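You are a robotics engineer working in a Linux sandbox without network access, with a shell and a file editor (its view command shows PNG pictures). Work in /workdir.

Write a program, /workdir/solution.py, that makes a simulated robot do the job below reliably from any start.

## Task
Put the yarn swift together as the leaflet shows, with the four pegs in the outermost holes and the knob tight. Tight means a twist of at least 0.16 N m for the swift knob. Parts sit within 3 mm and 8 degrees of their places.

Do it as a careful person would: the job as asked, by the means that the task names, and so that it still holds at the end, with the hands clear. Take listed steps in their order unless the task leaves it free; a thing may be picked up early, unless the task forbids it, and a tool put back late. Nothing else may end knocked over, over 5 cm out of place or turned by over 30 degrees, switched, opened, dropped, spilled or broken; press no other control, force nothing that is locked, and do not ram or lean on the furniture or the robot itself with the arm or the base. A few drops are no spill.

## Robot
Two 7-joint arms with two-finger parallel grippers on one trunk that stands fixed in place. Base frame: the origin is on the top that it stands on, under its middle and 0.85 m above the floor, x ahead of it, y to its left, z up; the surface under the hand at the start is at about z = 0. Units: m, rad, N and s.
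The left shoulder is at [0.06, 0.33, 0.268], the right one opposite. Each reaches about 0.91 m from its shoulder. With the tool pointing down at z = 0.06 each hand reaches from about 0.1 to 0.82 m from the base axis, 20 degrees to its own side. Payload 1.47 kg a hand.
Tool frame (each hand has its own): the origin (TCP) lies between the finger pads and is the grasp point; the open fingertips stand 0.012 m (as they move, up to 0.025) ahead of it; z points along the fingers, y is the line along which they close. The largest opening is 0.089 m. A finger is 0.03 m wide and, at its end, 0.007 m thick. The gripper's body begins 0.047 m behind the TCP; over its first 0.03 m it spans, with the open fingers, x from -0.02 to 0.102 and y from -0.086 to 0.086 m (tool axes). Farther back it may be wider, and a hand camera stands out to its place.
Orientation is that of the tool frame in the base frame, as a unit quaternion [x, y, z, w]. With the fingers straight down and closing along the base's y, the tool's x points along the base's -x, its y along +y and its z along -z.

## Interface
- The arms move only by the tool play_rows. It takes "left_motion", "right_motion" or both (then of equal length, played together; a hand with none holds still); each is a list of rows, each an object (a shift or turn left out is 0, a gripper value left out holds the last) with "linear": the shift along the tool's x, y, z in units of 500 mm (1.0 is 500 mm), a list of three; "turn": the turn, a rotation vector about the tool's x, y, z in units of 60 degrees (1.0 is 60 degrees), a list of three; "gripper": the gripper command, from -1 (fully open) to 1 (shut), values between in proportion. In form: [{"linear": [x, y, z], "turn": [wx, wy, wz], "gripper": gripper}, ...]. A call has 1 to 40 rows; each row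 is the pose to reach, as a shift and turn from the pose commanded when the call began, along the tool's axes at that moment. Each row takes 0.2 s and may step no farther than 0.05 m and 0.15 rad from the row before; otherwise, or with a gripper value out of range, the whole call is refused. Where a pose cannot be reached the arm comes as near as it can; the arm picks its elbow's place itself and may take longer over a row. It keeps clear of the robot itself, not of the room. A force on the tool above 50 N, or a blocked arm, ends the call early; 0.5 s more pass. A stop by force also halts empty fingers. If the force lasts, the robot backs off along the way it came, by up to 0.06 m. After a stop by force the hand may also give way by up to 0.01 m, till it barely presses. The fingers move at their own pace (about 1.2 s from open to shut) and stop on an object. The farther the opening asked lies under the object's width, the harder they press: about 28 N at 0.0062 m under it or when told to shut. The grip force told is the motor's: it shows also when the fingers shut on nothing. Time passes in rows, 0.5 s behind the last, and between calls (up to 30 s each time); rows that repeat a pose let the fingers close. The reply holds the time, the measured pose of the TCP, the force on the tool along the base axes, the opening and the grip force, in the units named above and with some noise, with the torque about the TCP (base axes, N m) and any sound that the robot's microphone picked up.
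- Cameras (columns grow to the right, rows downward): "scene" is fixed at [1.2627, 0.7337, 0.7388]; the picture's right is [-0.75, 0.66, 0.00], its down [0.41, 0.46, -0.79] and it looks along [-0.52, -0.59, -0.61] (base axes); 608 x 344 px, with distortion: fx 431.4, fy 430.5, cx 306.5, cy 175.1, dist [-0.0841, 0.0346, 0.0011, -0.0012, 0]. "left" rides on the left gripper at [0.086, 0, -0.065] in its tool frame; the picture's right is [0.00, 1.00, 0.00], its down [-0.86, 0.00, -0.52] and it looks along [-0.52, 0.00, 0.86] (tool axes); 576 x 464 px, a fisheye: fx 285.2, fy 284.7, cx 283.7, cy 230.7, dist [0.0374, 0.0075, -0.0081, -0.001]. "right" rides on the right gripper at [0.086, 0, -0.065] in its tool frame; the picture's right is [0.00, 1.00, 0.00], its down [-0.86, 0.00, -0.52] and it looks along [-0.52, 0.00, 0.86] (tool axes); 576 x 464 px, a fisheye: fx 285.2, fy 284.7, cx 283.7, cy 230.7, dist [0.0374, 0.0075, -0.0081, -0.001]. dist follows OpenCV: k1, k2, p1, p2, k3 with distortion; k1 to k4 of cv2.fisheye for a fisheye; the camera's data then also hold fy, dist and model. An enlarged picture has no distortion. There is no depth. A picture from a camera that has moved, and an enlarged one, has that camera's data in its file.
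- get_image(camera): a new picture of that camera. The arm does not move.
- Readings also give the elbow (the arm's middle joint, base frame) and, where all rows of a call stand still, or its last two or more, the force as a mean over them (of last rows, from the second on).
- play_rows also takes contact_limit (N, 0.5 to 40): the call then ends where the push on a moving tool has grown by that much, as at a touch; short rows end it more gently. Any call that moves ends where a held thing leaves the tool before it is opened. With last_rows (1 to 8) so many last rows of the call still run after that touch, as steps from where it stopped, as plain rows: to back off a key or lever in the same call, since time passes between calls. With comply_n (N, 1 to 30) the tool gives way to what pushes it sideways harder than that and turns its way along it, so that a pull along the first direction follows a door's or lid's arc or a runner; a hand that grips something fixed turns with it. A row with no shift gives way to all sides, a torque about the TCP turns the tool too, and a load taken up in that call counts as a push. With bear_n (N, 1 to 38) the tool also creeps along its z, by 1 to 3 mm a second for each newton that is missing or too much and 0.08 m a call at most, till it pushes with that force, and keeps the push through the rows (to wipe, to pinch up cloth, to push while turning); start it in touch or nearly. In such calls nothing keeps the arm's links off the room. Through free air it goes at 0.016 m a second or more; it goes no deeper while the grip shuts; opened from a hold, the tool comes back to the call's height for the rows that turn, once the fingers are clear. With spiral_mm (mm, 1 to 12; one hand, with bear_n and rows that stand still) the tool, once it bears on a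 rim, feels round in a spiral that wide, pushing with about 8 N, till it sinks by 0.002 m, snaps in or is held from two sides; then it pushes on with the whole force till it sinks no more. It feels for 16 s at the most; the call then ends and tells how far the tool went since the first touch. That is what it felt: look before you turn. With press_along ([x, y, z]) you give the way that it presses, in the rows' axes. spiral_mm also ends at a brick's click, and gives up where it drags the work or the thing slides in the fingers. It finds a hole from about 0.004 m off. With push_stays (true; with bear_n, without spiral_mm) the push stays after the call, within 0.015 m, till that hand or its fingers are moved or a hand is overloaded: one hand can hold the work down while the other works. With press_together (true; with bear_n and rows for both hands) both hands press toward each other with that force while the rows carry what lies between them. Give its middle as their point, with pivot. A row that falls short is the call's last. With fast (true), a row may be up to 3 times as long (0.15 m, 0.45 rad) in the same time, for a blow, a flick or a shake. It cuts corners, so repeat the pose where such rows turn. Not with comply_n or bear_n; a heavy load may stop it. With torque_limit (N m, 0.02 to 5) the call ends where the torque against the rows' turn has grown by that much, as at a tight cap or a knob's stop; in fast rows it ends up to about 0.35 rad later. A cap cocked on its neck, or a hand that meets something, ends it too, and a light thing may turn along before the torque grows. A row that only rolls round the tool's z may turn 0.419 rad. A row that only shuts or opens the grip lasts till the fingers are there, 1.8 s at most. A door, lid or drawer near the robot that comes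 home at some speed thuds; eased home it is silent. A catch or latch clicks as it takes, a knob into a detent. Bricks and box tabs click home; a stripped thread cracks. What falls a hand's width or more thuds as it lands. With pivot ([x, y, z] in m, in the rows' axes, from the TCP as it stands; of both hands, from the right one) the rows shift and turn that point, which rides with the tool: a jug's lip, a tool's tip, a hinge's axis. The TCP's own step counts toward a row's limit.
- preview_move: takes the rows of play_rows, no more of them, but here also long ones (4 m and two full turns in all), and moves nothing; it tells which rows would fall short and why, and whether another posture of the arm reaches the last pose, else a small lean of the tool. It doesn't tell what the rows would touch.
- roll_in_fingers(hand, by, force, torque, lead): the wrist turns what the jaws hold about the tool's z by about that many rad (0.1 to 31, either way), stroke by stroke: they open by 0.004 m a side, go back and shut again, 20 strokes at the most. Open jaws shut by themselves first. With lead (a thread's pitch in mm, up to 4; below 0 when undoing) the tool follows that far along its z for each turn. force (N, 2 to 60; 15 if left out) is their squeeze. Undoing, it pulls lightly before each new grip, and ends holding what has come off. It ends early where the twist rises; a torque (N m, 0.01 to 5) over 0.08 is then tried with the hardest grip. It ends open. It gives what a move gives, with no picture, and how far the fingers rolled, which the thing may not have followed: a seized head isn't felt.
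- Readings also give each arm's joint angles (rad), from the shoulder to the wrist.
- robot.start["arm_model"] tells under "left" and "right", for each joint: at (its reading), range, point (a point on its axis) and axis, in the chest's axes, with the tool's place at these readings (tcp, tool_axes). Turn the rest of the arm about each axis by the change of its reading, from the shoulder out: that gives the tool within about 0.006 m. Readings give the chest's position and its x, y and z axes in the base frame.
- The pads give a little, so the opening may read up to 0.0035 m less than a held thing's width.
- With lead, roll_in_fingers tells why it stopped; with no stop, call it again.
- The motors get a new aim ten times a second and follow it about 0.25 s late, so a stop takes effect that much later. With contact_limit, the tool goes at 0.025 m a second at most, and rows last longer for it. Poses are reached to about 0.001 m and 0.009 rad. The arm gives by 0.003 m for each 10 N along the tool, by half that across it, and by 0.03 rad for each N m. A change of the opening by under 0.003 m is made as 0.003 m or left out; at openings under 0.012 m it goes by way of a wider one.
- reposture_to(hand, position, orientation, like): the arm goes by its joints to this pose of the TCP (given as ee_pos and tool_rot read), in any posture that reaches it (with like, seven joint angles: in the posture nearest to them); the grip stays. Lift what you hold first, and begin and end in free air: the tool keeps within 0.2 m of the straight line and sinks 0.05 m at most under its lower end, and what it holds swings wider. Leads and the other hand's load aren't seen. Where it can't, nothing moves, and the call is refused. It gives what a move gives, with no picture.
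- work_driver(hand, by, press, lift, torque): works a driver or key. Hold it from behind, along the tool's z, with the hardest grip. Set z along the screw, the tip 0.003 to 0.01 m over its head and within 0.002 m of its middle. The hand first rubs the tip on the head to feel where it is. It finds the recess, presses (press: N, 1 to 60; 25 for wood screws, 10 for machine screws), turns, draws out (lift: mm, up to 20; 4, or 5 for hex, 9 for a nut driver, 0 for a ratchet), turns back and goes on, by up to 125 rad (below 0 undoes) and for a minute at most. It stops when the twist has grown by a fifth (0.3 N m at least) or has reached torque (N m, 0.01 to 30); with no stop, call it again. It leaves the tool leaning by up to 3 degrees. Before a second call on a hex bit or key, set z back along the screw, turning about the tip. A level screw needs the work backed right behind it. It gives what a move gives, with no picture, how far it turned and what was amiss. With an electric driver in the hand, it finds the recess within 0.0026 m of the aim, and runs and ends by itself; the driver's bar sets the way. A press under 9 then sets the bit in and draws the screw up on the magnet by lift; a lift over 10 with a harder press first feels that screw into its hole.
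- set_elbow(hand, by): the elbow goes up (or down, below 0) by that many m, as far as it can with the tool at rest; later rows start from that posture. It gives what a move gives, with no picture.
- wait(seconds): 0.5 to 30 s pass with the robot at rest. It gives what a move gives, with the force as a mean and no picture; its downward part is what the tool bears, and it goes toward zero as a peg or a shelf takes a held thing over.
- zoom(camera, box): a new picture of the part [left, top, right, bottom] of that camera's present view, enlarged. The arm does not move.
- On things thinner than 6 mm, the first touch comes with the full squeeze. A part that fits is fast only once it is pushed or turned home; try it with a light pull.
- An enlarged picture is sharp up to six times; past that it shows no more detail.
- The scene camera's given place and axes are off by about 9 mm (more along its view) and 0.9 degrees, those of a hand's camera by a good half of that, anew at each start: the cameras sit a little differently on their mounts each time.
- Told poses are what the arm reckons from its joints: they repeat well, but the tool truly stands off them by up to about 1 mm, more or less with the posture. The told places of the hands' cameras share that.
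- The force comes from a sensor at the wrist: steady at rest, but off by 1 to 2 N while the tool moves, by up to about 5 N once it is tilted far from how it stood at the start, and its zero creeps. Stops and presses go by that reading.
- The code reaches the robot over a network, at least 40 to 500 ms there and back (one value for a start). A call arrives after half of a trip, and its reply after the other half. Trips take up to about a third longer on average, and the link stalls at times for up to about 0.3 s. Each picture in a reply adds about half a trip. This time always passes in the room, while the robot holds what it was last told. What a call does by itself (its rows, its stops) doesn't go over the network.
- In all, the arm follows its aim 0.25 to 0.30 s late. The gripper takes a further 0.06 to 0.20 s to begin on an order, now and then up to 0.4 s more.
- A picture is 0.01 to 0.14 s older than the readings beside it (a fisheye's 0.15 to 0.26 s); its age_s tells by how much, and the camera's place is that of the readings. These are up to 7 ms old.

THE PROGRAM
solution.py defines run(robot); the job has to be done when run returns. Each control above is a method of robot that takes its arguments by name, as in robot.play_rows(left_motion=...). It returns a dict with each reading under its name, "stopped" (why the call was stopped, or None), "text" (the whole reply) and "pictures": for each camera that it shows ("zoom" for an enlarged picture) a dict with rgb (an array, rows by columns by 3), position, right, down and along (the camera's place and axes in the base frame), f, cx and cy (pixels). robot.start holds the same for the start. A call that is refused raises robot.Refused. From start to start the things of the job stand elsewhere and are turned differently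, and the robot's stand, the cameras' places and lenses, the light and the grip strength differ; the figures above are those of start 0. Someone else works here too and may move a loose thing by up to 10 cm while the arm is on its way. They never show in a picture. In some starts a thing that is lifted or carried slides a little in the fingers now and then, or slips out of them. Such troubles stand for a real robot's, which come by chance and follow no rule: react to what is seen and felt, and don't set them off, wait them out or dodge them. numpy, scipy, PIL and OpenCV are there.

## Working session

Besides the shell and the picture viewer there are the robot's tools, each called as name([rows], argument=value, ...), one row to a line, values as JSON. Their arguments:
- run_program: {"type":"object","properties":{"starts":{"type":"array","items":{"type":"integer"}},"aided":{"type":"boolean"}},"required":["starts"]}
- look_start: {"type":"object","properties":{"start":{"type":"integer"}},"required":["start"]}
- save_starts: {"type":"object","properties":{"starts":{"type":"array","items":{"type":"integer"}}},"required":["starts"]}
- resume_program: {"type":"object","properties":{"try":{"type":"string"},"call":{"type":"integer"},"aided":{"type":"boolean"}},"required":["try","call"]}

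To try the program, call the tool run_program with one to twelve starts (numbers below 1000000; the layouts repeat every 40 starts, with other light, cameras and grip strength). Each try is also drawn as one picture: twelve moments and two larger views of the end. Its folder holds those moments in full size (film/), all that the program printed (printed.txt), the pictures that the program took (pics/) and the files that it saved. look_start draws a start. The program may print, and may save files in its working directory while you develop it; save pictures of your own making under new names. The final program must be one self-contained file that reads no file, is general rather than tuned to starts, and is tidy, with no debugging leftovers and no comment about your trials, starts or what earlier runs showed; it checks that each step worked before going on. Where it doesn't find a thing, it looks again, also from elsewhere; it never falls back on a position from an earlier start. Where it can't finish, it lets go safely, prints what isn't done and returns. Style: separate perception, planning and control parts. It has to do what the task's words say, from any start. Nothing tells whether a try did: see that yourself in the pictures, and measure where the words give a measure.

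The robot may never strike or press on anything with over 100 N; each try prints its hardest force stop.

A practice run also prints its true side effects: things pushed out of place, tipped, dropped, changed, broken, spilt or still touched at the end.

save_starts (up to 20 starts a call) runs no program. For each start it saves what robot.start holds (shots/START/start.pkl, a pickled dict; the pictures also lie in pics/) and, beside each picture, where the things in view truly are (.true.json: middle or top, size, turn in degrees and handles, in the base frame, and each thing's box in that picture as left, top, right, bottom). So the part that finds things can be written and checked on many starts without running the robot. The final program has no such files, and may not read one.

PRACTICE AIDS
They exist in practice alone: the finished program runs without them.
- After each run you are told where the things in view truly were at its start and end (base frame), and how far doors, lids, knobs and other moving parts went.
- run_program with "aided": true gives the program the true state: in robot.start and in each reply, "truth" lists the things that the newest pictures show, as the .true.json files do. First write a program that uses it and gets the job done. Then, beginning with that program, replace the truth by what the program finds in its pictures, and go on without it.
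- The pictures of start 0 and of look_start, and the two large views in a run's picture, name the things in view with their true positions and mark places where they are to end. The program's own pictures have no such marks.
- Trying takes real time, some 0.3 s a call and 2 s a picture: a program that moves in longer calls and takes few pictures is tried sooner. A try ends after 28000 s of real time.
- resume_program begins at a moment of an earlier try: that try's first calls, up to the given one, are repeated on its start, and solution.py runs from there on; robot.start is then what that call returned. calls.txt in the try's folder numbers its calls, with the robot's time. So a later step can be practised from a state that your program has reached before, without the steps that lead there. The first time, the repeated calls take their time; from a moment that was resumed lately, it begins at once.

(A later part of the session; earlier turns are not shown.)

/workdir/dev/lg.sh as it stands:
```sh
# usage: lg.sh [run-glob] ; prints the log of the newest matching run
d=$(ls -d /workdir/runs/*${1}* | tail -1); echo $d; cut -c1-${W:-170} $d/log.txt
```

run_program(starts=[0,3], aided=true)

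```text
start 0: the program ran to its end; ended at 305 s after 205 calls; force stops 0; side effects: none; picture: runs/017_start0/film.png
truly, at the start (base frame, m): swift arm middle [0.75, 0.282, 0.019], turned 180.0 degrees; swift arm middle [0.55, 0.34, 0.019], turned -180.0 degrees; nylon washer middle [0.758, 0.182, 0.014], turned 127.0 degrees; nylon washer middle [0.535, 0.128, 0.014], turned 162.0 degrees; swift peg middle [0.875, 0.187, 0.071], turned 180.0 degrees; swift peg middle [0.805, 0.187, 0.071], turned 180.0 degrees; swift peg middle [0.495, 0.187, 0.071], turned 180.0 degrees; swift peg middle [0.425, 0.187, 0.071], turned 180.0 degrees; swift knob middle [0.407, 0.237, 0.021], turned 35.0 degrees; label printer power switch middle [0.44, -0.19, 0.073], turned to -7.0 degrees (shut -7.0, open 7.0); parcel scale tare button middle [0.555, -0.164, 0.019], slid to -0.0 (shut 0.0, open 0.002); label printer print button middle [0.345, -0.19, 0.07], slid to -0.0 (shut 0.0, open 0.002); label printer lid middle [0.39, -0.266, 0.095], turned to -0.0 degrees (shut 0.0, open 100.0); parcel scale middle [0.61, -0.25, 0.009], turned 180.0 degrees; label printer middle [0.39, -0.205, 0.034], turned -180.0 degrees; swift foot middle [0.65, 0.187, 0.058], turned -180.0 degrees
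truly, at the end (base frame, m): swift arm middle [0.65, 0.186, 0.074], turned 150.0 degrees; swift arm middle [0.65, 0.186, 0.074], turned -120.0 degrees; nylon washer middle [0.65, 0.187, 0.059], turned 110.0 degrees; nylon washer middle [0.535, 0.128, 0.014], turned 162.0 degrees; swift peg middle [0.875, 0.187, 0.071], turned -180.0 degrees; swift peg middle [0.805, 0.187, 0.071], turned -180.0 degrees; swift peg middle [0.495, 0.187, 0.071], turned -180.0 degrees; swift peg middle [0.425, 0.187, 0.071], turned -180.0 degrees; swift knob middle [0.407, 0.237, 0.021], turned 35.0 degrees; swift foot middle [0.65, 0.187, 0.058], turned -180.0 degrees; label printer lid middle [0.39, -0.266, 0.095], turned to -0.0 degrees (shut 0.0, open 100.0); swift kit board middle [0.65, 0.242, 0.016], turned -180.0 degrees; label printer plug middle [0.23, -0.399, 0.12], turned -180.0 degrees; label printer power switch middle [0.44, -0.19, 0.073], turned to -7.0 degrees (shut -7.0, open 7.0); label printer print button middle [0.345, -0.19, 0.07], slid to -0.0 (shut 0.0, open 0.002); label printer middle [0.39, -0.205, 0.034], turned -180.0 degrees
truly, parts that move: label printer power switch turns from -7 (shut) to 7 (open) degrees: -7 at the start, -7 to -7 on the way, -7 at the end; parcel scale tare button slides from 0 (shut) to 2 (open) mm: -0 at the start, -0 to -0 on the way, -0 at the end; label printer print button slides from 0 (shut) to 2 (open) mm: -0 at the start, -0 to -0 on the way, -0 at the end; label printer lid turns from 0 (shut) to 100 (open) degrees: -0 at the start, -0 to -0 on the way, -0 at the end; work table second drawer slides from 0 (shut) to 296 (open) mm: 0 at the start, 0 to 0 on the way, 0 at the end; work table third drawer slides from 0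 (shut) to 296 (open) mm: 0 at the start, 0 to 0 on the way, 0 at the end
Trying again: the washer is not between the fingers.
Trying again: the washer is not between the fingers.
Trying again: the washer is not between the fingers.
Trying again: the washer is not between the fingers.
Trying again: the washer is not between the fingers.
Trying again: the washer is not between the fingers.
Trying again: the washer is not between the fingers.
Stopped, since the washer could not be put in its place. Not done: upper washer, knob, peg, peg, peg, peg.

start 3: the program ran to its end; ended at 697 s after 380 calls; force stops 0; side effects: none; picture: runs/017_start3/film.png
truly, at the start (base frame, m): swift arm middle [0.19, -0.235, 0.019], turned -45.0 degrees; swift arm middle [0.29, -0.417, 0.019], turned -45.0 degrees; nylon washer middle [0.267, -0.147, 0.014], turned -28.0 degrees; nylon washer middle [0.581, -0.388, 0.013], turned 35.0 degrees; swift peg middle [0.168, -0.079, 0.071], turned -45.0 degrees; swift peg middle [0.218, -0.129, 0.071], turned -45.0 degrees; swift peg middle [0.437, -0.348, 0.071], turned -45.0 degrees; swift peg middle [0.486, -0.397, 0.071], turned -45.0 degrees; swift knob middle [0.47, -0.286, 0.021], turned -83.0 degrees; eyelet press lever middle [0.76, -0.485, 0.299], turned to -0.0 degrees (shut 0.0, open 50.0); parcel scale tare button middle [0.643, -0.057, 0.019], slid to -0.0 (shut 0.0, open 0.002); swift kit board middle [0.288, -0.277, 0.016], turned -45.0 degrees; swift foot middle [0.327, -0.238, 0.058], turned -45.0 degrees; yarn swift leaflet middle [0.453, 0.269, 0.133], turned -46.0 degrees; parcel scale middle [0.665, 0.042, 0.009], turned -45.0 degrees; label printer power switch middle [0.742, -0.12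, 0.073], turned to -7.0 degrees (shut -7.0, open 7.0)
truly, at the end (base frame, m): swift arm middle [0.328, -0.239, 0.074], turned -67.0 degrees; swift arm middle [0.328, -0.239, 0.074], turned 23.0 degrees; nylon washer middle [0.327, -0.239, 0.059], turned 9.0 degrees; nylon washer middle [0.327, -0.239, 0.089], turned 104.0 degrees; swift peg middle [0.162, -0.307, 0.123], turned -180.0 degrees; swift peg middle [0.397, -0.405, 0.123], turned -45.0 degrees; swift peg middle [0.494, -0.169, 0.123], turned -92.0 degrees; swift knob middle [0.327, -0.238, 0.106], turned -157.0 degrees; swift kit board middle [0.289, -0.277, 0.016], turned -45.0 degrees; swift foot middle [0.327, -0.238, 0.058], turned -45.0 degrees; yarn swift leaflet middle [0.453, 0.269, 0.133], turned -46.0 degrees; knitting machine needle ring middle [0.121, 0.574, 0.181], turned to -0.0 degrees (shut 0.0, open 360.0); work table second drawer middle [0.127, -0.233, -0.146], slid to 0.0 (shut 0.0, open 0.296); knitting machine middle [0.148, 0.537, 0.128], turned -46.0 degrees
truly, parts that move: eyelet press lever turns from 0 (shut) to 50 (open) degrees: -0 at the start, -0 to -0 on the way, -0 at the end; parcel scale tare button slides from 0 (shut) to 2 (open) mm: -0 at the start, -0 to -0 on the way, -0 at the end; label printer power switch turns from -7 (shut) to 7 (open) degrees: -7 at the start, -7 to -7 on the way, -7 at the end; eyelet press ram slides from 0 (shut) to 22 (open) mm: -0 at the start, -0 to -0 on the way, -0 at the end; work table third drawer slides from 0 (shut) to 296 (open) mm: 0 at the start, 0 to 0 on the way, 0 at the end; work table second drawer slides from 0 (shut) to 296 (open) mm: 0 at the start, 0 to 0 on the way, 0 at the end; label printer print button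 slides from 0 (shut) to 2 (open) mm: -0 at the start, -0 to -0 on the way, -0 at the end; knitting machine needle ring turns from 0 (shut) to 360 (open) degrees: -0 at the start, -0 to -0 on the way, -0 at the end
```

```bash
cd /workdir; sh dev/lg.sh 017_start0 | grep -v "route\|line_up" | sed -n '/=== washer (53/,$p' | head -14; sh dev/lg.sh 017_start0 | tail -1;  sh dev/lg.sh 017_start3 | tail -1; W=150 sh dev/lg.sh 017_start3 | grep -v "  f[0-9]* .*sup \(0.9\|1.0\)\|line_up\|measure_hold\| repo .*dq 0.0\|is_seated -> True"
```

```text
  199  install === washer (534.8 128.5 13.4) yaw 0.0 tilt 0.0
  199   pick -> l (540 126 34) yaw -202 lean 0 cost 5.2 q [-0.36  0.46  0.82  1.98 -0.44  0.88  0.31]
  204    . repo l [0.54, 0.1263, 0.1694] F [0.2, 0.1, 0.6] w 0.0377  dq 0.03  
  208    f35 p38 washer sup 1.00 (534.1 128.4 13.4) yaw 0.0 tilt 0.0 d [-0.7 -0.1 -0. ] err [-0.9  0.4 -0.6]
  214    . play l [0.5395, 0.1266, 0.0345] F [0.1, 0.3, 0.4] w 0.0468   
  214    f36 p39 washer sup 0.00 (534.1 128.4 13.4) yaw -0.0 tilt 0.0 d [0. 0. 0.] err [-0.9  0.4 -0.6]
  215   pick -> l (540 126 34) yaw -202 lean 0 cost 5.1 q [-0.36  0.46  0.83  1.99 -0.44  0.88  0.31]
  220    f37 p40 washer sup 1.00 (534.3 128.4 13.9) yaw 0.0 tilt 0.0 d [ 0.1 -0.1  0.5] err [-0.7  0.4 -0.1]
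  228    . play l [0.5397, 0.1258, 0.0344] F [-0.2, 0.1, 0.8] w 0.0468   
  228    f38 p41 washer sup 0.00 (534.3 128.4 13.9) yaw -0.0 tilt 0.0 d [0. 0. 0.] err [-0.7  0.4 -0.1]
  229   pick -> l (540 126 34) yaw -202 lean 0 cost 5.1 q [-0.36  0.46  0.83  1.99 -0.44  0.88  0.31]
  234    f39 p42 washer sup 1.00 (534.2 128.2 13.7) yaw 0.0 tilt 0.0 d [-0.1 -0.2 -0.2] err [-0.8  0.2 -0.3]
  239    . play l [0.5402, 0.1265, 0.0341] F [0.2, 0.4, 0.4] w 0.0468   
  239    f40 p43 washer sup 0.00 (534.2 128.2 13.7) yaw -0.0 tilt 0.0 d [0. 0. 0.] err [-0.8  0.2 -0.3]
  305  END real 507 s, 51 pictures {'zoom': (47, 40), 'get_image': (4, 4), 'reposture_to': (9, 31), 'wait': (36, 73), 'play_rows': (109, 325)} cpu 35
  697  END real 1272 s, 98 pictures {'zoom': (89, 79), 'get_image': (9, 9), 'reposture_to': (23, 78), 'wait': (70, 122), 'play_rows': (186, 560), 'roll_in_fingers': (3, 3
/workdir/runs/017_start3
    0  route -> cost 0.2 z 0.34/0.25 to (329 -252 251) yaw 30 lean 30
    5   f2 p7 felt sup 0.80 (286.7 -278.3 9.0) yaw 134.9 tilt 0.0 d [3.8 4.5 0. ] 
    5   f7 p12 speg sup 0.20 (324.5 -255.2 70.5) yaw 0.0 tilt 0.0 d [2.5 9.  0. ] err [-112.5   92.8   -0.5]
    5   f8 p12 speg sup 0.25 (324.5 -255.7 71.7) yaw -0.0 tilt 1.9 d [2.4 8.6 1.2] err [-112.5   92.3    0.7]
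    5   f11 p15 speg sup 0.12 (268.8 -301.4 70.5) yaw 0.0 tilt 0.0 d [-0.2  8.6 -0. ] err [-168.2   46.6   -0.5]
    5   f12 p15 speg sup 0.10 (268.1 -307.2 69.8) yaw -0.1 tilt 5.9 d [-0.8  2.9 -0.7] err [-168.9   40.8   -1.2]
    5   f13 p16 speg sup 0.22 (310.4 -244.1 70.5) yaw 0.0 tilt 0.0 d [6.  2.4 0. ] err [  92.4 -115.1   -0.5]
    5   f14 p16 speg sup 0.22 (310.2 -244.2 71.4) yaw -0.0 tilt 1.5 d [5.8 2.3 0.9] err [  92.2 -115.2    0.4]
    5   f18 p20 washer sup 0.22 (166.3 -212.8 33.9) yaw 0.0 tilt 0.0 d [ 3.2 -1.9 -0.1] err [-100.7  -65.8   19.9]
    5   f19 p20 washer sup 0.27 (167.1 -212.5 34.1) yaw -9.4 tilt 44.0 d [0.8 0.2 0.2] err [-99.9 -65.5  20.1]
    5   f20 p20 washer sup 0.14 (167.6 -211.5 32.6) yaw 2.8 tilt 30.8 d [ 1.3  1.3 -1.3] err [-99.4 -64.5  18.6]
    5   f21 p20 washer sup 0.19 (167.3 -212.9 32.7) yaw 5.7 tilt 14.2 d [ 1.  -0.1 -1.1] err [-99.7 -65.9  18.7]
    5   f22 p20 washer sup 0.23 (169.0 -215.4 33.0) yaw 9.3 tilt 35.9 d [ 2.7 -2.6 -0.8] err [-98.  -68.4  19. ]
    5   f23 p20 washer sup 0.22 (167.8 -214.1 33.3) yaw -3.4 tilt 23.7 d [ 1.5 -1.3 -0.5] err [-99.2 -67.1  19.3]
    5   f24 p21 washer sup 0.18 (213.6 -260.0 33.9) yaw 0.0 tilt 0.0 d [-2.4  4.   0. ] err [ -53.4 -113.    19.9]
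    5   f25 p21 washer sup 0.29 (214.1 -258.8 33.9) yaw -8.3 tilt 37.5 d [ 0.5  1.2 -0. ] err [ -52.9 -111.8   19.9]
    5   f26 p21 washer sup 0.22 (213.6 -259.8 33.5) yaw 1.3 tilt 30.2 d [ 0.   0.3 -0.5] err [ -53.4 -112.8   19.5]
    5   f27 p21 washer sup 0.30 (214.5 -258.2 33.4) yaw -18.8 tilt 51.6 d [ 0.9  1.8 -0.5] err [ -52.5 -111.2   19.4]
    5   f28 p21 washer sup 0.18 (211.4 -255.7 31.2) yaw 2.4 tilt 44.9 d [-2.2  4.3 -2.7] err [ -55.6 -108.7   17.2]
    5   f29 p21 washer sup 0.28 (214.1 -258.8 33.9) yaw 2.1 tilt 37.6 d [ 0.5  1.2 -0. ] err [ -52.9 -111.8   19.9]
    5   f30 p22 washer sup 0.19 (58.5 -283.9 5.0) yaw 0.0 tilt 0.0 d [ 1.6 -2.5 -0. ] err [-208.5 -136.9   -9. ]
    5   f31 p22 washer sup 0.46 (60.1 -277.6 8.2) yaw 9.1 tilt 73.7 d [1.7 6.3 3.2] err [-206.9 -130.6   -5.8]
    5   f32 p22 washer sup 0.25 (59.4 -277.8 5.2) yaw -2.7 tilt 68.7 d [1.  6.  0.2] err [-207.6 -130.8   -8.8]
    5   f33 p22 washer sup 0.40 (57.9 -277.0 4.6) yaw -6.5 tilt 73.3 d [-0.5  6.9 -0.4] err [-209.1 -130.    -9.4]
    5   f34 p22 washer sup 0.41 (58.5 -277.0 5.4) yaw -13.1 tilt 73.4 d [-0.   6.9  0.4] err [-208.5 -130.    -8.6]
    5   f35 p22 washer sup 0.44 (59.3 -275.8 5.4) yaw 10.2 tilt 79.5 d [0.9 8.  0.4] err [-207.7 -128.8   -8.6]
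    5   f36 p23 washer sup 0.20 (165.5 -288.9 33.8) yaw 0.0 tilt 0.0 d [ 2.6 -0.3 -0. ] err [-101.5 -141.9   19.8]
    5   f37 p23 washer sup 0.25 (164.4 -287.2 34.6) yaw 5.4 tilt 30.0 d [-1.1  1.8  0.7] err [-102.6 -140.2   20.6]
    5   f38 p23 washer sup 0.26 (164.0 -287.9 35.6) yaw 2.0 tilt 27.1 d [-1.5  1.   1.7] err [-103.  -140.9   21.6]
    5   f39 p23 washer sup 0.18 (163.7 -290.3 35.2) yaw -7.9 tilt 31.4 d [-1.8 -1.3  1.3] err [-103.3 -143.3   21.2]
    5   f40 p23 washer sup 0.20 (165.3 -290.2 34.7) yaw -2.8 tilt 16.6 d [-0.2 -1.3  0.8] err [-101.7 -143.2   20.7]
    5   f41 p23 washer sup 0.16 (164.6 -289.6 33.7) yaw 0.8 tilt 12.5 d [-0.9 -0.7 -0.2] err [-102.4 -142.6   19.7]
    5   f42 p24 knob sup 0.07 (199.9 -107.3 42.4) yaw -1.7 tilt 0.0 d [-2.3 -6.  -0.1] err [-270.1  178.7   21.4]
    5   f43 p24 knob sup 0.15 (188.7 -118.5 37.1) yaw -40.3 tilt 88.5 d [-11.2 -11.2  -5.3] err [-281.3  167.5   16.1]
    5   f44 p24 knob sup 0.43 (187.1 -125.0 43.5) yaw -32.4 tilt 84.7 d [-12.7 -17.7   1. ] err [-282.9  161.    22.5]
    5   f45 p24 knob sup 0.32 (188.1 -109.8 47.1) yaw 15.0 tilt 14.0 d [-11.7  -2.4   4.7] err [-281.9  176.2   26.1]
    5   f46 p24 knob sup 0.32 (192.9 -113.9 42.4) yaw 19.7 tilt 39.1 d [-6.9 -6.6 -0.1] err [-277.1  172.1   21.4]
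    5   f47 p24 knob sup 0.33 (195.5 -116.1 39.0) yaw -14.9 tilt 19.8 d [-4.4 -8.8 -3.4] err [-274.5  169.9   18. ]
    5   f48 p25 knob sup 0.21 (317.6 -358.2 40.4) yaw -6.4 tilt 0.0 d [-4.3  5.  -0.1] err [-152.4  -72.2   19.4]
    5   f49 p25 knob sup 0.23 (320.5 -362.5 39.2) yaw 22.2 tilt 54.7 d [ 2.9 -4.3 -1.1] err [-149.5  -76.5   18.2]
    5   f50 p25 knob sup 0.36 (320.3 -362.4 39.2) yaw -6.2 tilt 55.2 d [ 2.7 -4.1 -1.1] err [-149.7  -76.4   18.2]
    5   f51 p25 knob sup 0.40 (316.2 -360.6 41.0) yaw -11.5 tilt 59.7 d [-1.4 -2.3  0.6] err [-153.8  -74.6   20. ]
    5   f52 p25 knob sup 0.19 (319.6 -362.7 41.8) yaw 4.1 tilt 28.7 d [ 2.  -4.4  1.4] err [-150.4  -76.7   20.8]
    5   f53 p25 knob sup 0.35 (317.7 -359.7 40.3) yaw -15.0 tilt 45.2 d [ 0.1 -1.4 -0. ] err [-152.3  -73.7   19.3]
    5   f54 p26 knob sup 0.05 (560.0 -448.8 20.5) yaw 0.8 tilt 0.0 d [-2.1 -0.2 -0. ] err [  90.  -162.8   -0.5]
    5   f55 p26 knob sup 0.15 (564.3 -449.9 22.4) yaw 19.8 tilt 46.7 d [ 4.3 -1.1  1.9] err [  94.3 -163.9    1.4]
    5   f56 p26 knob sup 0.07 (560.4 -449.7 20.7) yaw 5.3 tilt 39.9 d [ 0.4 -0.9  0.3] err [  90.4 -163.7   -0.3]
    5   f57 p26 knob sup 0.05 (559.9 -449.9 21.1) yaw -3.9 tilt 30.3 d [-0.1 -1.1  0.6] err [  89.9 -163.9    0.1]
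    5   f58 p26 knob sup 0.06 (561.3 -450.6 22.2) yaw 5.2 tilt 31.1 d [ 1.3 -1.8  1.7] err [  91.3 -164.6    1.2]
    5   f59 p26 knob sup 0.04 (560.8 -449.6 21.1) yaw -2.9 tilt 30.2 d [ 0.8 -0.8  0.6] err [  90.8 -163.6    0.1]
    5   f60 p27 knob sup 0.09 (116.9 -7.6 20.4) yaw 2.2 tilt 0.0 d [-0.6 -5.4 -0.1] err [-353.1  278.4   -0.6]
    5   f61 p27 knob sup 0.05 (118.5 -8.3 19.7) yaw -0.2 tilt 32.8 d [ 1.6 -0.7 -0.7] err [-351.5  277.7   -1.3]
    5   f62 p27 knob sup 0.07 (117.7 -5.5 20.8) yaw 2.9 tilt 32.6 d [0.8 2.1 0.4] err [-352.3  280.5   -0.2]
    5   f63 p27 knob sup 0.07 (115.4 -5.9 21.4) yaw -2.5 tilt 41.1 d [-1.6  1.8  1. ] err [-354.6  280.1    0.4]
    5   f64 p27 knob sup 0.09 (115.7 -5.6 21.4) yaw 1.9 tilt 40.2 d [-1.3  2.   1. ] err [-354.3  280.4    0.4]
    5   f65 p27 knob sup 0.08 (116.1 -6.5 20.9) yaw -3.1 tilt 26.1 d [-0.8  1.1  0.5] err [-353.9  279.5   -0.1]
    5   f66 p28 knob sup 0.04 (535.0 -433.9 20.5) yaw 0.7 tilt 0.0 d [-2.4 -3.1  0. ] err [  65.  -147.9   -0.5]
    5   f67 p28 knob sup 0.05 (535.8 -435.6 20.8) yaw 2.4 tilt 28.2 d [ 0.8 -1.7  0.3] err [  65.8 -149.6   -0.2]
    5   f68 p28 knob sup 0.04 (533.8 -434.2 20.4) yaw 2.4 tilt 27.5 d [-1.2 -0.3 -0.1] err [  63.8 -148.2   -0.6]
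    5   f69 p28 knob sup 0.05 (534.6 -434.3 20.6) yaw -4.3 tilt 34.0 d [-0.4 -0.4  0.1] err [  64.6 -148.3   -0.4]
    5   f70 p28 knob sup 0.03 (534.4 -434.4 20.5) yaw 4.0 tilt 29.3 d [-0.7 -0.5  0. ] err [  64.4 -148.4   -0.5]
    5   f71 p28 knob sup 0.04 (535.4 -432.8 20.7) yaw -3.4 tilt 32.2 d [0.4 1.1 0.2] err [  65.4 -146.8   -0.3]
    5  route -> cost 0.2 z 0.25/0.23 to (476 -297 227) yaw -210 lean 30
    5  parking -> r (313 -542 370) yaw 0 lean 0 cost 1.3 q [-0.14 -0.54 -0.39  2.09 -0.2   1.56  2.66]
    5  route -> cost 0.0 z 0.29/0.37 to (313 -542 370) yaw 0 lean 0
   23   f72 p30 speg sup 0.79 (436.7 -348.1 70.7) yaw 0.0 tilt 0.0 d [-5.4 -5.9  0.2] err [-0.3 -0.1 -0.3]
   23   f73 p30 speg sup 0.79 (436.3 -348.3 69.4) yaw -0.0 tilt 0.3 d [-5.8 -6.  -1.1] err [-0.7 -0.3 -1.6]
   23   f74 p31 washer sup 0.61 (581.5 -389.8 5.0) yaw 0.0 tilt 0.0 d [-1.9  2.3  0. ] err [ 0.5 -1.8 -8. ]
   23   f79 p31 washer sup 0.79 (581.3 -389.4 6.0) yaw 0.8 tilt 8.4 d [-0.2  0.4  0.9] err [ 0.3 -1.4 -7. ]
   23  install === washer (266.4 -147.2 13.0) yaw 0.0 tilt 0.0
   23   pick -> l (264 -146 36) yaw -202 lean -15 cost 5.9 q [ 0.76  0.52  0.38  1.72 -0.02  1.13  0.73]
   23   route -> cost 0.9 z 0.23/0.17 to (280 -153 104) yaw -202 lean -15
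   39    . play l [0.264, -0.146, 0.0369] F [-0.1, -0.4, 0.1] w 0.0471   
   43   put -> l (324 -239 83) yaw -165 lean -16 cost 2.4 q [0.77 0.69 0.4  1.33 0.02 1.21 1.35]
   43   route -> cost 0.9 z 0.17/0.17 to (324 -239 150) yaw -165 lean -16
   48     f84 p36 washer sup 0.52 (324.4 -239.4 124.3) yaw -165.0 tilt 3.5 d [-2.  -0.9 -2.2] err [-2.6 -1.4 -2.7]
   56     . play l [0.3249, -0.2387, 0.1221] F [0.1, -0.1, 0.3] w 0.0335  stopped in row 19 (left hand): the force on the tool changed 
   59     . play l [0.3252, -0.2387, 0.1223] F [-0.1, 0.0, 0.3] w 0.0335  stopped in row 5 (left hand): the force on the tool changed  
   62     . play l [0.3252, -0.2388, 0.1223] F [-0.1, -0.1, 0.3] w 0.0335  stopped in row 5 (left hand): the force on the tool changed  
   64     . play l [0.3252, -0.2388, 0.1223] F [0.0, 0.1, 0.5] w 0.0335  stopped in row 6 (left hand): the force on the tool changed  
   67     . play l [0.3252, -0.2389, 0.1223] F [-0.2, -0.1, 0.5] w 0.0335  stopped in row 5 (left hand): the force on the tool changed  
   68   lower -> short 39.2
   70   put -> l (325 -238 83) yaw -165 lean -16 cost 2.3 q [0.77 0.69 0.4  1.33 0.01 1.22 1.35]
   70   route -> cost 1.0 z 0.17/0.17 to (325 -238 150) yaw -165 lean -16
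   74     f86 p38 washer sup 0.53 (325.0 -239.6 125.0) yaw -165.0 tilt 3.6 d [-2.5 -1.  -2.4] err [-3.  -1.6 -3. ]
   92     . play l [0.3245, -0.2391, 0.0926] F [0.2, -0.1, 0.2] w 0.0335   
   94     . play l [0.3244, -0.2388, 0.0836] F [0.1, -0.1, 0.3] w 0.0335   
   94   lower -> short 0.1
   99  install === arm with the notch up (188.4 -235.6 18.9) yaw 134.9 tilt 0.0
   99   pick -> l (188 -236 34) yaw -225 lean 0 cost 11.3 q [ 0.87  0.57  0.57  1.72 -0.37  0.95  0.79]
   99   route -> cost 0.9 z 0.17/0.17 to (188 -236 104) yaw -225 lean 0
  133    . play l [0.1885, -0.2347, 0.0337] F [0.1, -0.1, 0.6] w 0.0418   
  137   put -> l (328 -238 91) yaw -248 lean -0 cost 2.1 q [ 0.83  0.65  0.42  1.4  -0.27  1.15  0.1 ]
  137   route -> cost 1.1 z 0.21/0.21 to (263 -265 169) yaw -248 lean -0
  142     f92 p44 e notch up sup 0.44 (260.9 -261.1 153.4) yaw 112.3 tilt 0.6 d [-1.4  4.4  0.5] err [-3.1  3.9  0.4]
  157     . play l [0.3273, -0.2375, 0.0902] F [0.3, -0.3, -1.0] w 0.0301   
  157   lower -> short -0.5
  161  install === arm with the notch down (288.3 -418.2 18.9) yaw 134.9 tilt 0.0
  161   pick -> r (292 -422 47) yaw -225 lean -15 cost 10.3 q [ 0.1  -0.38 -0.57  2.69 -0.12  1.03  0.45]
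  161   route -> cost 0.0 z 0.37/0.11 to (304 -434 115) yaw -225 lean -15
  161   parking -> l (390 330 370) yaw -180 lean 0 cost 0.3 q [ 0.61 -0.56 -0.43  2.09 -0.22  1.57  0.24]
  161   route -> cost 1.3 z 0.17/0.37 to (390 330 370) yaw -180 lean 0
  176    . play r [0.2939, -0.4215, 0.0476] F [0.1, -0.2, -0.1] w 0.0431   
  180   put -> r (331 -236 113) yaw -157 lean -15 cost 2.7 q [ 1.29 -0.55 -0.86  2.49 -0.38  1.32  0.31]
  180   route -> cost 12.3 z 0.21/0.21 to (358 -300 170) yaw -157 lean -15
  199     . play r [0.3328, -0.2354, 0.1136] F [0.4, -0.2, -1.5] w 0.0301   
  199   lower -> short -0.1
  204  install === washer (580.6 -388.2 11.0) yaw 2.0 tilt 29.5
  204   pick -> r (589 -380 31) yaw 51 lean 7 cost 5.5 q [-0.57  0.55  0.6   1.76 -0.41  1.09  2.45]
  204   route -> cost 0.5 z 0.16/0.10 to (598 -376 101) yaw 51 lean 7
  218    . play r [0.5892, -0.3784, 0.032] F [-0.4, 0.0, -0.2] w 0.0468   
  223     f105 p56 washer sup 0.31 (577.9 -390.2 36.7) yaw 53.3 tilt 36.0 d [-3.1 -3.3 -6.4] err [-3.1 -2.2 -6.3]
  223   put -> r (327 -239 114) yaw -240 lean -22 cost 3.4 q [ 0.85 -0.6  -0.76  2.69 -0.03  1.03  1.28]
  223   route -> cost 0.9 z 0.17/0.17 to (327 -239 151) yaw -240 lean -22
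  230     f106 p57 washer sup 0.77 (325.7 -238.8 127.6) yaw 120.0 tilt 0.8 d [-2.   1.2 -0.8] err [-1.3  1.2 -0.4]
  242     . play r [0.3288, -0.2384, 0.135] F [-0.5, 0.4, 0.0] w 0.0335  stopped in row 7 (right hand): the force on the tool changed 
  244     . play r [0.3291, -0.2384, 0.1352] F [-0.4, 0.2, 0.2] w 0.0335  stopped in row 4 (right hand): the force on the tool changed 
  246     . play r [0.329, -0.2384, 0.1351] F [-0.6, 0.0, -0.1] w 0.0335  stopped in row 4 (right hand): the force on the tool changed 
  249     . play r [0.3292, -0.2385, 0.1352] F [-0.2, -0.3, 0.2] w 0.0335  stopped in row 4 (right hand): the force on the tool changed 
  252     . play r [0.3289, -0.2385, 0.1351] F [-0.6, 0.2, -0.1] w 0.0335  stopped in row 4 (right hand): the force on the tool changed 
  253   lower -> short 21.0
  261     . play r [0.3293, -0.2407, 0.1353] F [-0.6, -0.1, 0.5] w 0.0335  stopped in row 8 (right hand): the force on the tool changed 
  263     . play r [0.3298, -0.2406, 0.1353] F [-0.3, 0.1, 0.2] w 0.0335  stopped in row 4 (right hand): the force on the tool changed 
  266     . play r [0.3293, -0.2407, 0.1353] F [-0.6, 0.0, 0.3] w 0.0335  stopped in row 4 (right hand): the force on the tool changed 
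  268     . play r [0.33, -0.2407, 0.1354] F [-0.3, 0.0, -0.2] w 0.0335  stopped in row 4 (right hand): the force on the tool changed 
  271     . play r [0.3295, -0.2408, 0.1352] F [-0.2, 0.0, 0.2] w 0.0335  stopped in row 4 (right hand): the force on the tool changed 
  272   lower -> short 21.1
  280     . play r [0.3278, -0.2376, 0.1141] F [-0.3, 0.0, 0.0] w 0.0335   
  280   lower -> short -0.0
  284  install === knob (470.0 -286.7 19.4) yaw -7.8 tilt 0.0
  284   pick -> r (476 -287 36) yaw -180 lean 0 cost 3.3 q [-1.34  0.19  1.45  2.4  -0.28  0.74  0.31]
  284   route -> cost 1.3 z 0.25/0.25 to (476 -287 106) yaw -180 lean 0
  301    . play r [0.4772, -0.2876, 0.0364] F [-0.5, -0.2, 0.0] w 0.0456   
  301    f110 p61 knob sup 0.87 (470.6 -286.6 20.0) yaw -7.4 tilt 0.2 d [-0.2  0.3 -0. ] err [ 0.6 -0.6 -1. ]
  306     f111 p62 knob sup 0.85 (468.9 -288.6 48.5) yaw 173.3 tilt 3.9 d [-1.5 -0.9 -1.4] err [-1.1 -0.6 -2.5]
  306   put -> r (330 -245 132) yaw -256 lean 4 cost 1.5 q [ 0.91 -0.65 -0.55  2.75 -0.46  1.04  2.04]
  306   route -> cost 0.9 z 0.17/0.17 to (330 -245 151) yaw -256 lean 4
  312    f113 p64 foot sup 0.86 (326.8 -238.9 8.5) yaw 0.0 tilt 0.0 d [-0.2 -0.1 -0.2] err [-1.2 -0.9 -0.5]
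  321     . play r [0.3289, -0.2435, 0.1298] F [-1.9, -1.3, 0.1] w 0.0335   
  321   lower -> short -0.6
  326  tighten ===
  326   route -> cost 0.2 z 0.18/0.20 to (327 -239 199) yaw -150 lean 0
  337    . play r [0.3284, -0.2387, 0.129] F [-0.3, -0.2, -0.3] w 0.0456   
  403    . roll r [0.3275, -0.2377, 0.1261] F [-0.2, -0.3, -0.4] w 0.0505   fingers rolled: 19.373 | strokes: 7
  469    . roll r [0.3275, -0.2381, 0.1222] F [0.1, -0.3, -0.6] w 0.0505   fingers rolled: 15.708 | strokes: 6
  496    . roll r [0.3271, -0.2385, 0.1221] F [-0.1, -0.2, -0.4] w 0.0505  the twist at the wrist rose to the torque asked for fingers rolled: 2.321 |
  500  install === peg (485.1 -397.8 70.4) yaw 0.0 tilt 0.0
  500   pick -> r (485 -398 112) yaw -255 lean 0 cost 3.8 q [-1.78  0.55  1.76  2.23 -0.61  1.11  1.62]
  500   route -> cost 1.3 z 0.25/0.25 to (485 -398 182) yaw -255 lean 0
  508    f120 p71 speg sup 0.87 (486.0 -397.6 71.1) yaw 0.0 tilt 0.0 d [0.9 0.2 0.8] err [-1.  -0.6  0.1]
  515    . play r [0.4863, -0.399, 0.1135] F [0.0, -0.3, -0.6] w 0.0295   
  519     f122 p73 peg sup 0.88 (484.7 -397.3 100.3) yaw 104.9 tilt 0.2 d [-0.6  0.   0.2] err [-0.3  0.7  0.3]
  519   put -> r (492 -169 168) yaw 60 lean 0 cost 2.8 q [ 1.98 -0.24 -1.55  2.1  -0.27  1.07  2.66]
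  519   route -> cost 1.6 z 0.25/0.25 to (471 -157 199) yaw 60 lean 0
  527    f124 p75 notch down sup 0.79 (327.0 -239.0 73.6) yaw -156.7 tilt 0.0 d [-0.5 -0.2 -0.5] err [ 0.  -1.  -0.4]
  527    f125 p75 notch down sup 0.79 (327.0 -239.0 73.6) yaw -156.7 tilt 0.1 d [-0.5 -0.2 -0.5] err [ 0.  -1.  -0.4]
  527    f126 p76 notch down sup 0.75 (326.9 -238.5 74.0) yaw -156.7 tilt 0.1 d [-0.2  0.5  0.4] err [-0.1 -0.5  0. ]
  545     . play r [0.4922, -0.1677, 0.1677] F [-0.1, -0.5, -0.7] w 0.0167   
  545   lower -> short 0.0
  549  install === peg (436.7 -348.1 70.7) yaw 0.0 tilt 0.0
  549   pick -> r (437 -348 112) yaw 60 lean 0 cost 1.7 q [ 1.06 -0.51 -1.03  2.42 -0.5   1.06  2.45]
  549   route -> cost 1.8 z 0.25/0.25 to (437 -348 182) yaw 60 lean 0
  557    f128 p78 speg sup 0.89 (436.6 -347.6 71.1) yaw 0.0 tilt 0.0 d [-0.1  0.6  0.5] err [-0.4  0.4  0.1]
  564    . play r [0.4369, -0.3477, 0.1133] F [0.0, 0.0, -0.4] w 0.0295   
  564    f129 p79 speg sup 0.89 (436.7 -347.6 70.7) yaw -0.0 tilt 0.1 d [ 0.1 -0.  -0.4] err [-0.3  0.4 -0.3]
  568     f130 p80 peg sup 0.87 (436.3 -347.9 101.1) yaw 59.6 tilt 0.4 d [-0.9 -0.   0.4] err [-0.7  0.1  0.1]
  568   put -> r (399 -404 167) yaw 60 lean 0 cost 0.4 q [ 0.65 -0.56 -0.77  2.48 -0.43  1.12  2.24]
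  568   route -> cost 1.3 z 0.25/0.25 to (379 -392 198) yaw 60 lean 0
  594     . play r [0.3978, -0.4042, 0.1668] F [0.1, 0.0, -0.9] w 0.0167   
  594   lower -> short -0.4
  598     f135 p84 speg sup 0.89 (397.3 -404.5 123.5) yaw 60.2 tilt 0.2 d [-0.1 -0.9 -0.1] err [-0.7  0.5  0.5]
  598  install === peg (167.7 -79.2 70.4) yaw 0.0 tilt 0.0
  598   pick -> r (170 -79 112) yaw -180 lean -12 cost 2.2 q [ 1.61 -0.63 -0.59  2.65 -0.16  1.13  1.21]
  598   route -> cost 1.3 z 0.25/0.25 to (184 -79 181) yaw -180 lean -12
  614    . play r [0.1697, -0.08, 0.1121] F [-0.1, -0.1, -0.5] w 0.0295   
  618   put -> r (255 -72 168) yaw -195 lean -10 cost 0.7 q [ 1.61 -0.55 -0.71  2.5  -0.21  1.15  1.35]
  618   route -> cost -1.0 straight to (249 -95 199) yaw -195 lean -10
  621     f139 p88 peg sup 0.82 (248.4 -95.9 155.7) yaw 164.8 tilt 0.2 d [-0.1  0.3 -0.1] err [-0.6 -0.9 -1.3]
  621    f142 p90 e notch up sup 0.86 (327.8 -238.7 74.3) yaw 113.2 tilt 0.2 d [-0.1 -0.2  0.3] err [-0.2 -0.7  0.3]
  641     . play r [0.2575, -0.0721, 0.1681] F [-0.3, -0.3, -0.6] w 0.0167   
  641   lower -> short -0.7
  646  install === peg (217.1 -128.7 70.5) yaw 0.0 tilt 0.0
  646   pick -> r (212 -126 112) yaw -30 lean -35 cost 6.8 q [ 2.36 -0.65 -0.73  2.68 -0.82  1.56 -0.52]
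  646   route -> cost 11.9 z 0.25/0.25 to (177 -106 169) yaw -30 lean -35
  662    . play r [0.2127, -0.1257, 0.112] F [0.0, -0.7, -0.3] w 0.0295   
  667   put -> r (168 -308 166) yaw -165 lean -35 cost 4.4 q [ 0.69 -0.78 -0.39  2.72 -0.15  1.77  0.24]
  667   route -> cost 1.5 z 0.25/0.25 to (175 -331 197) yaw -165 lean -35
  673     f147 p95 peg sup 0.86 (169.1 -334.3 156.4) yaw -164.9 tilt 0.8 d [ 0.6 -1.7  0.2] err [-0.9 -1.3  0.4]
  692     . play r [0.1685, -0.3053, 0.1659] F [-0.1, -0.1, -0.8] w 0.0167   
  692   lower -> short -0.5
  697  END real 1272 s, 98 pictures {'zoom': (89, 79), 'get_image': (9, 9), 'reposture_to': (23, 78), 'wait': (70, 122), 'play_rows': (186, 560), 'rol
```

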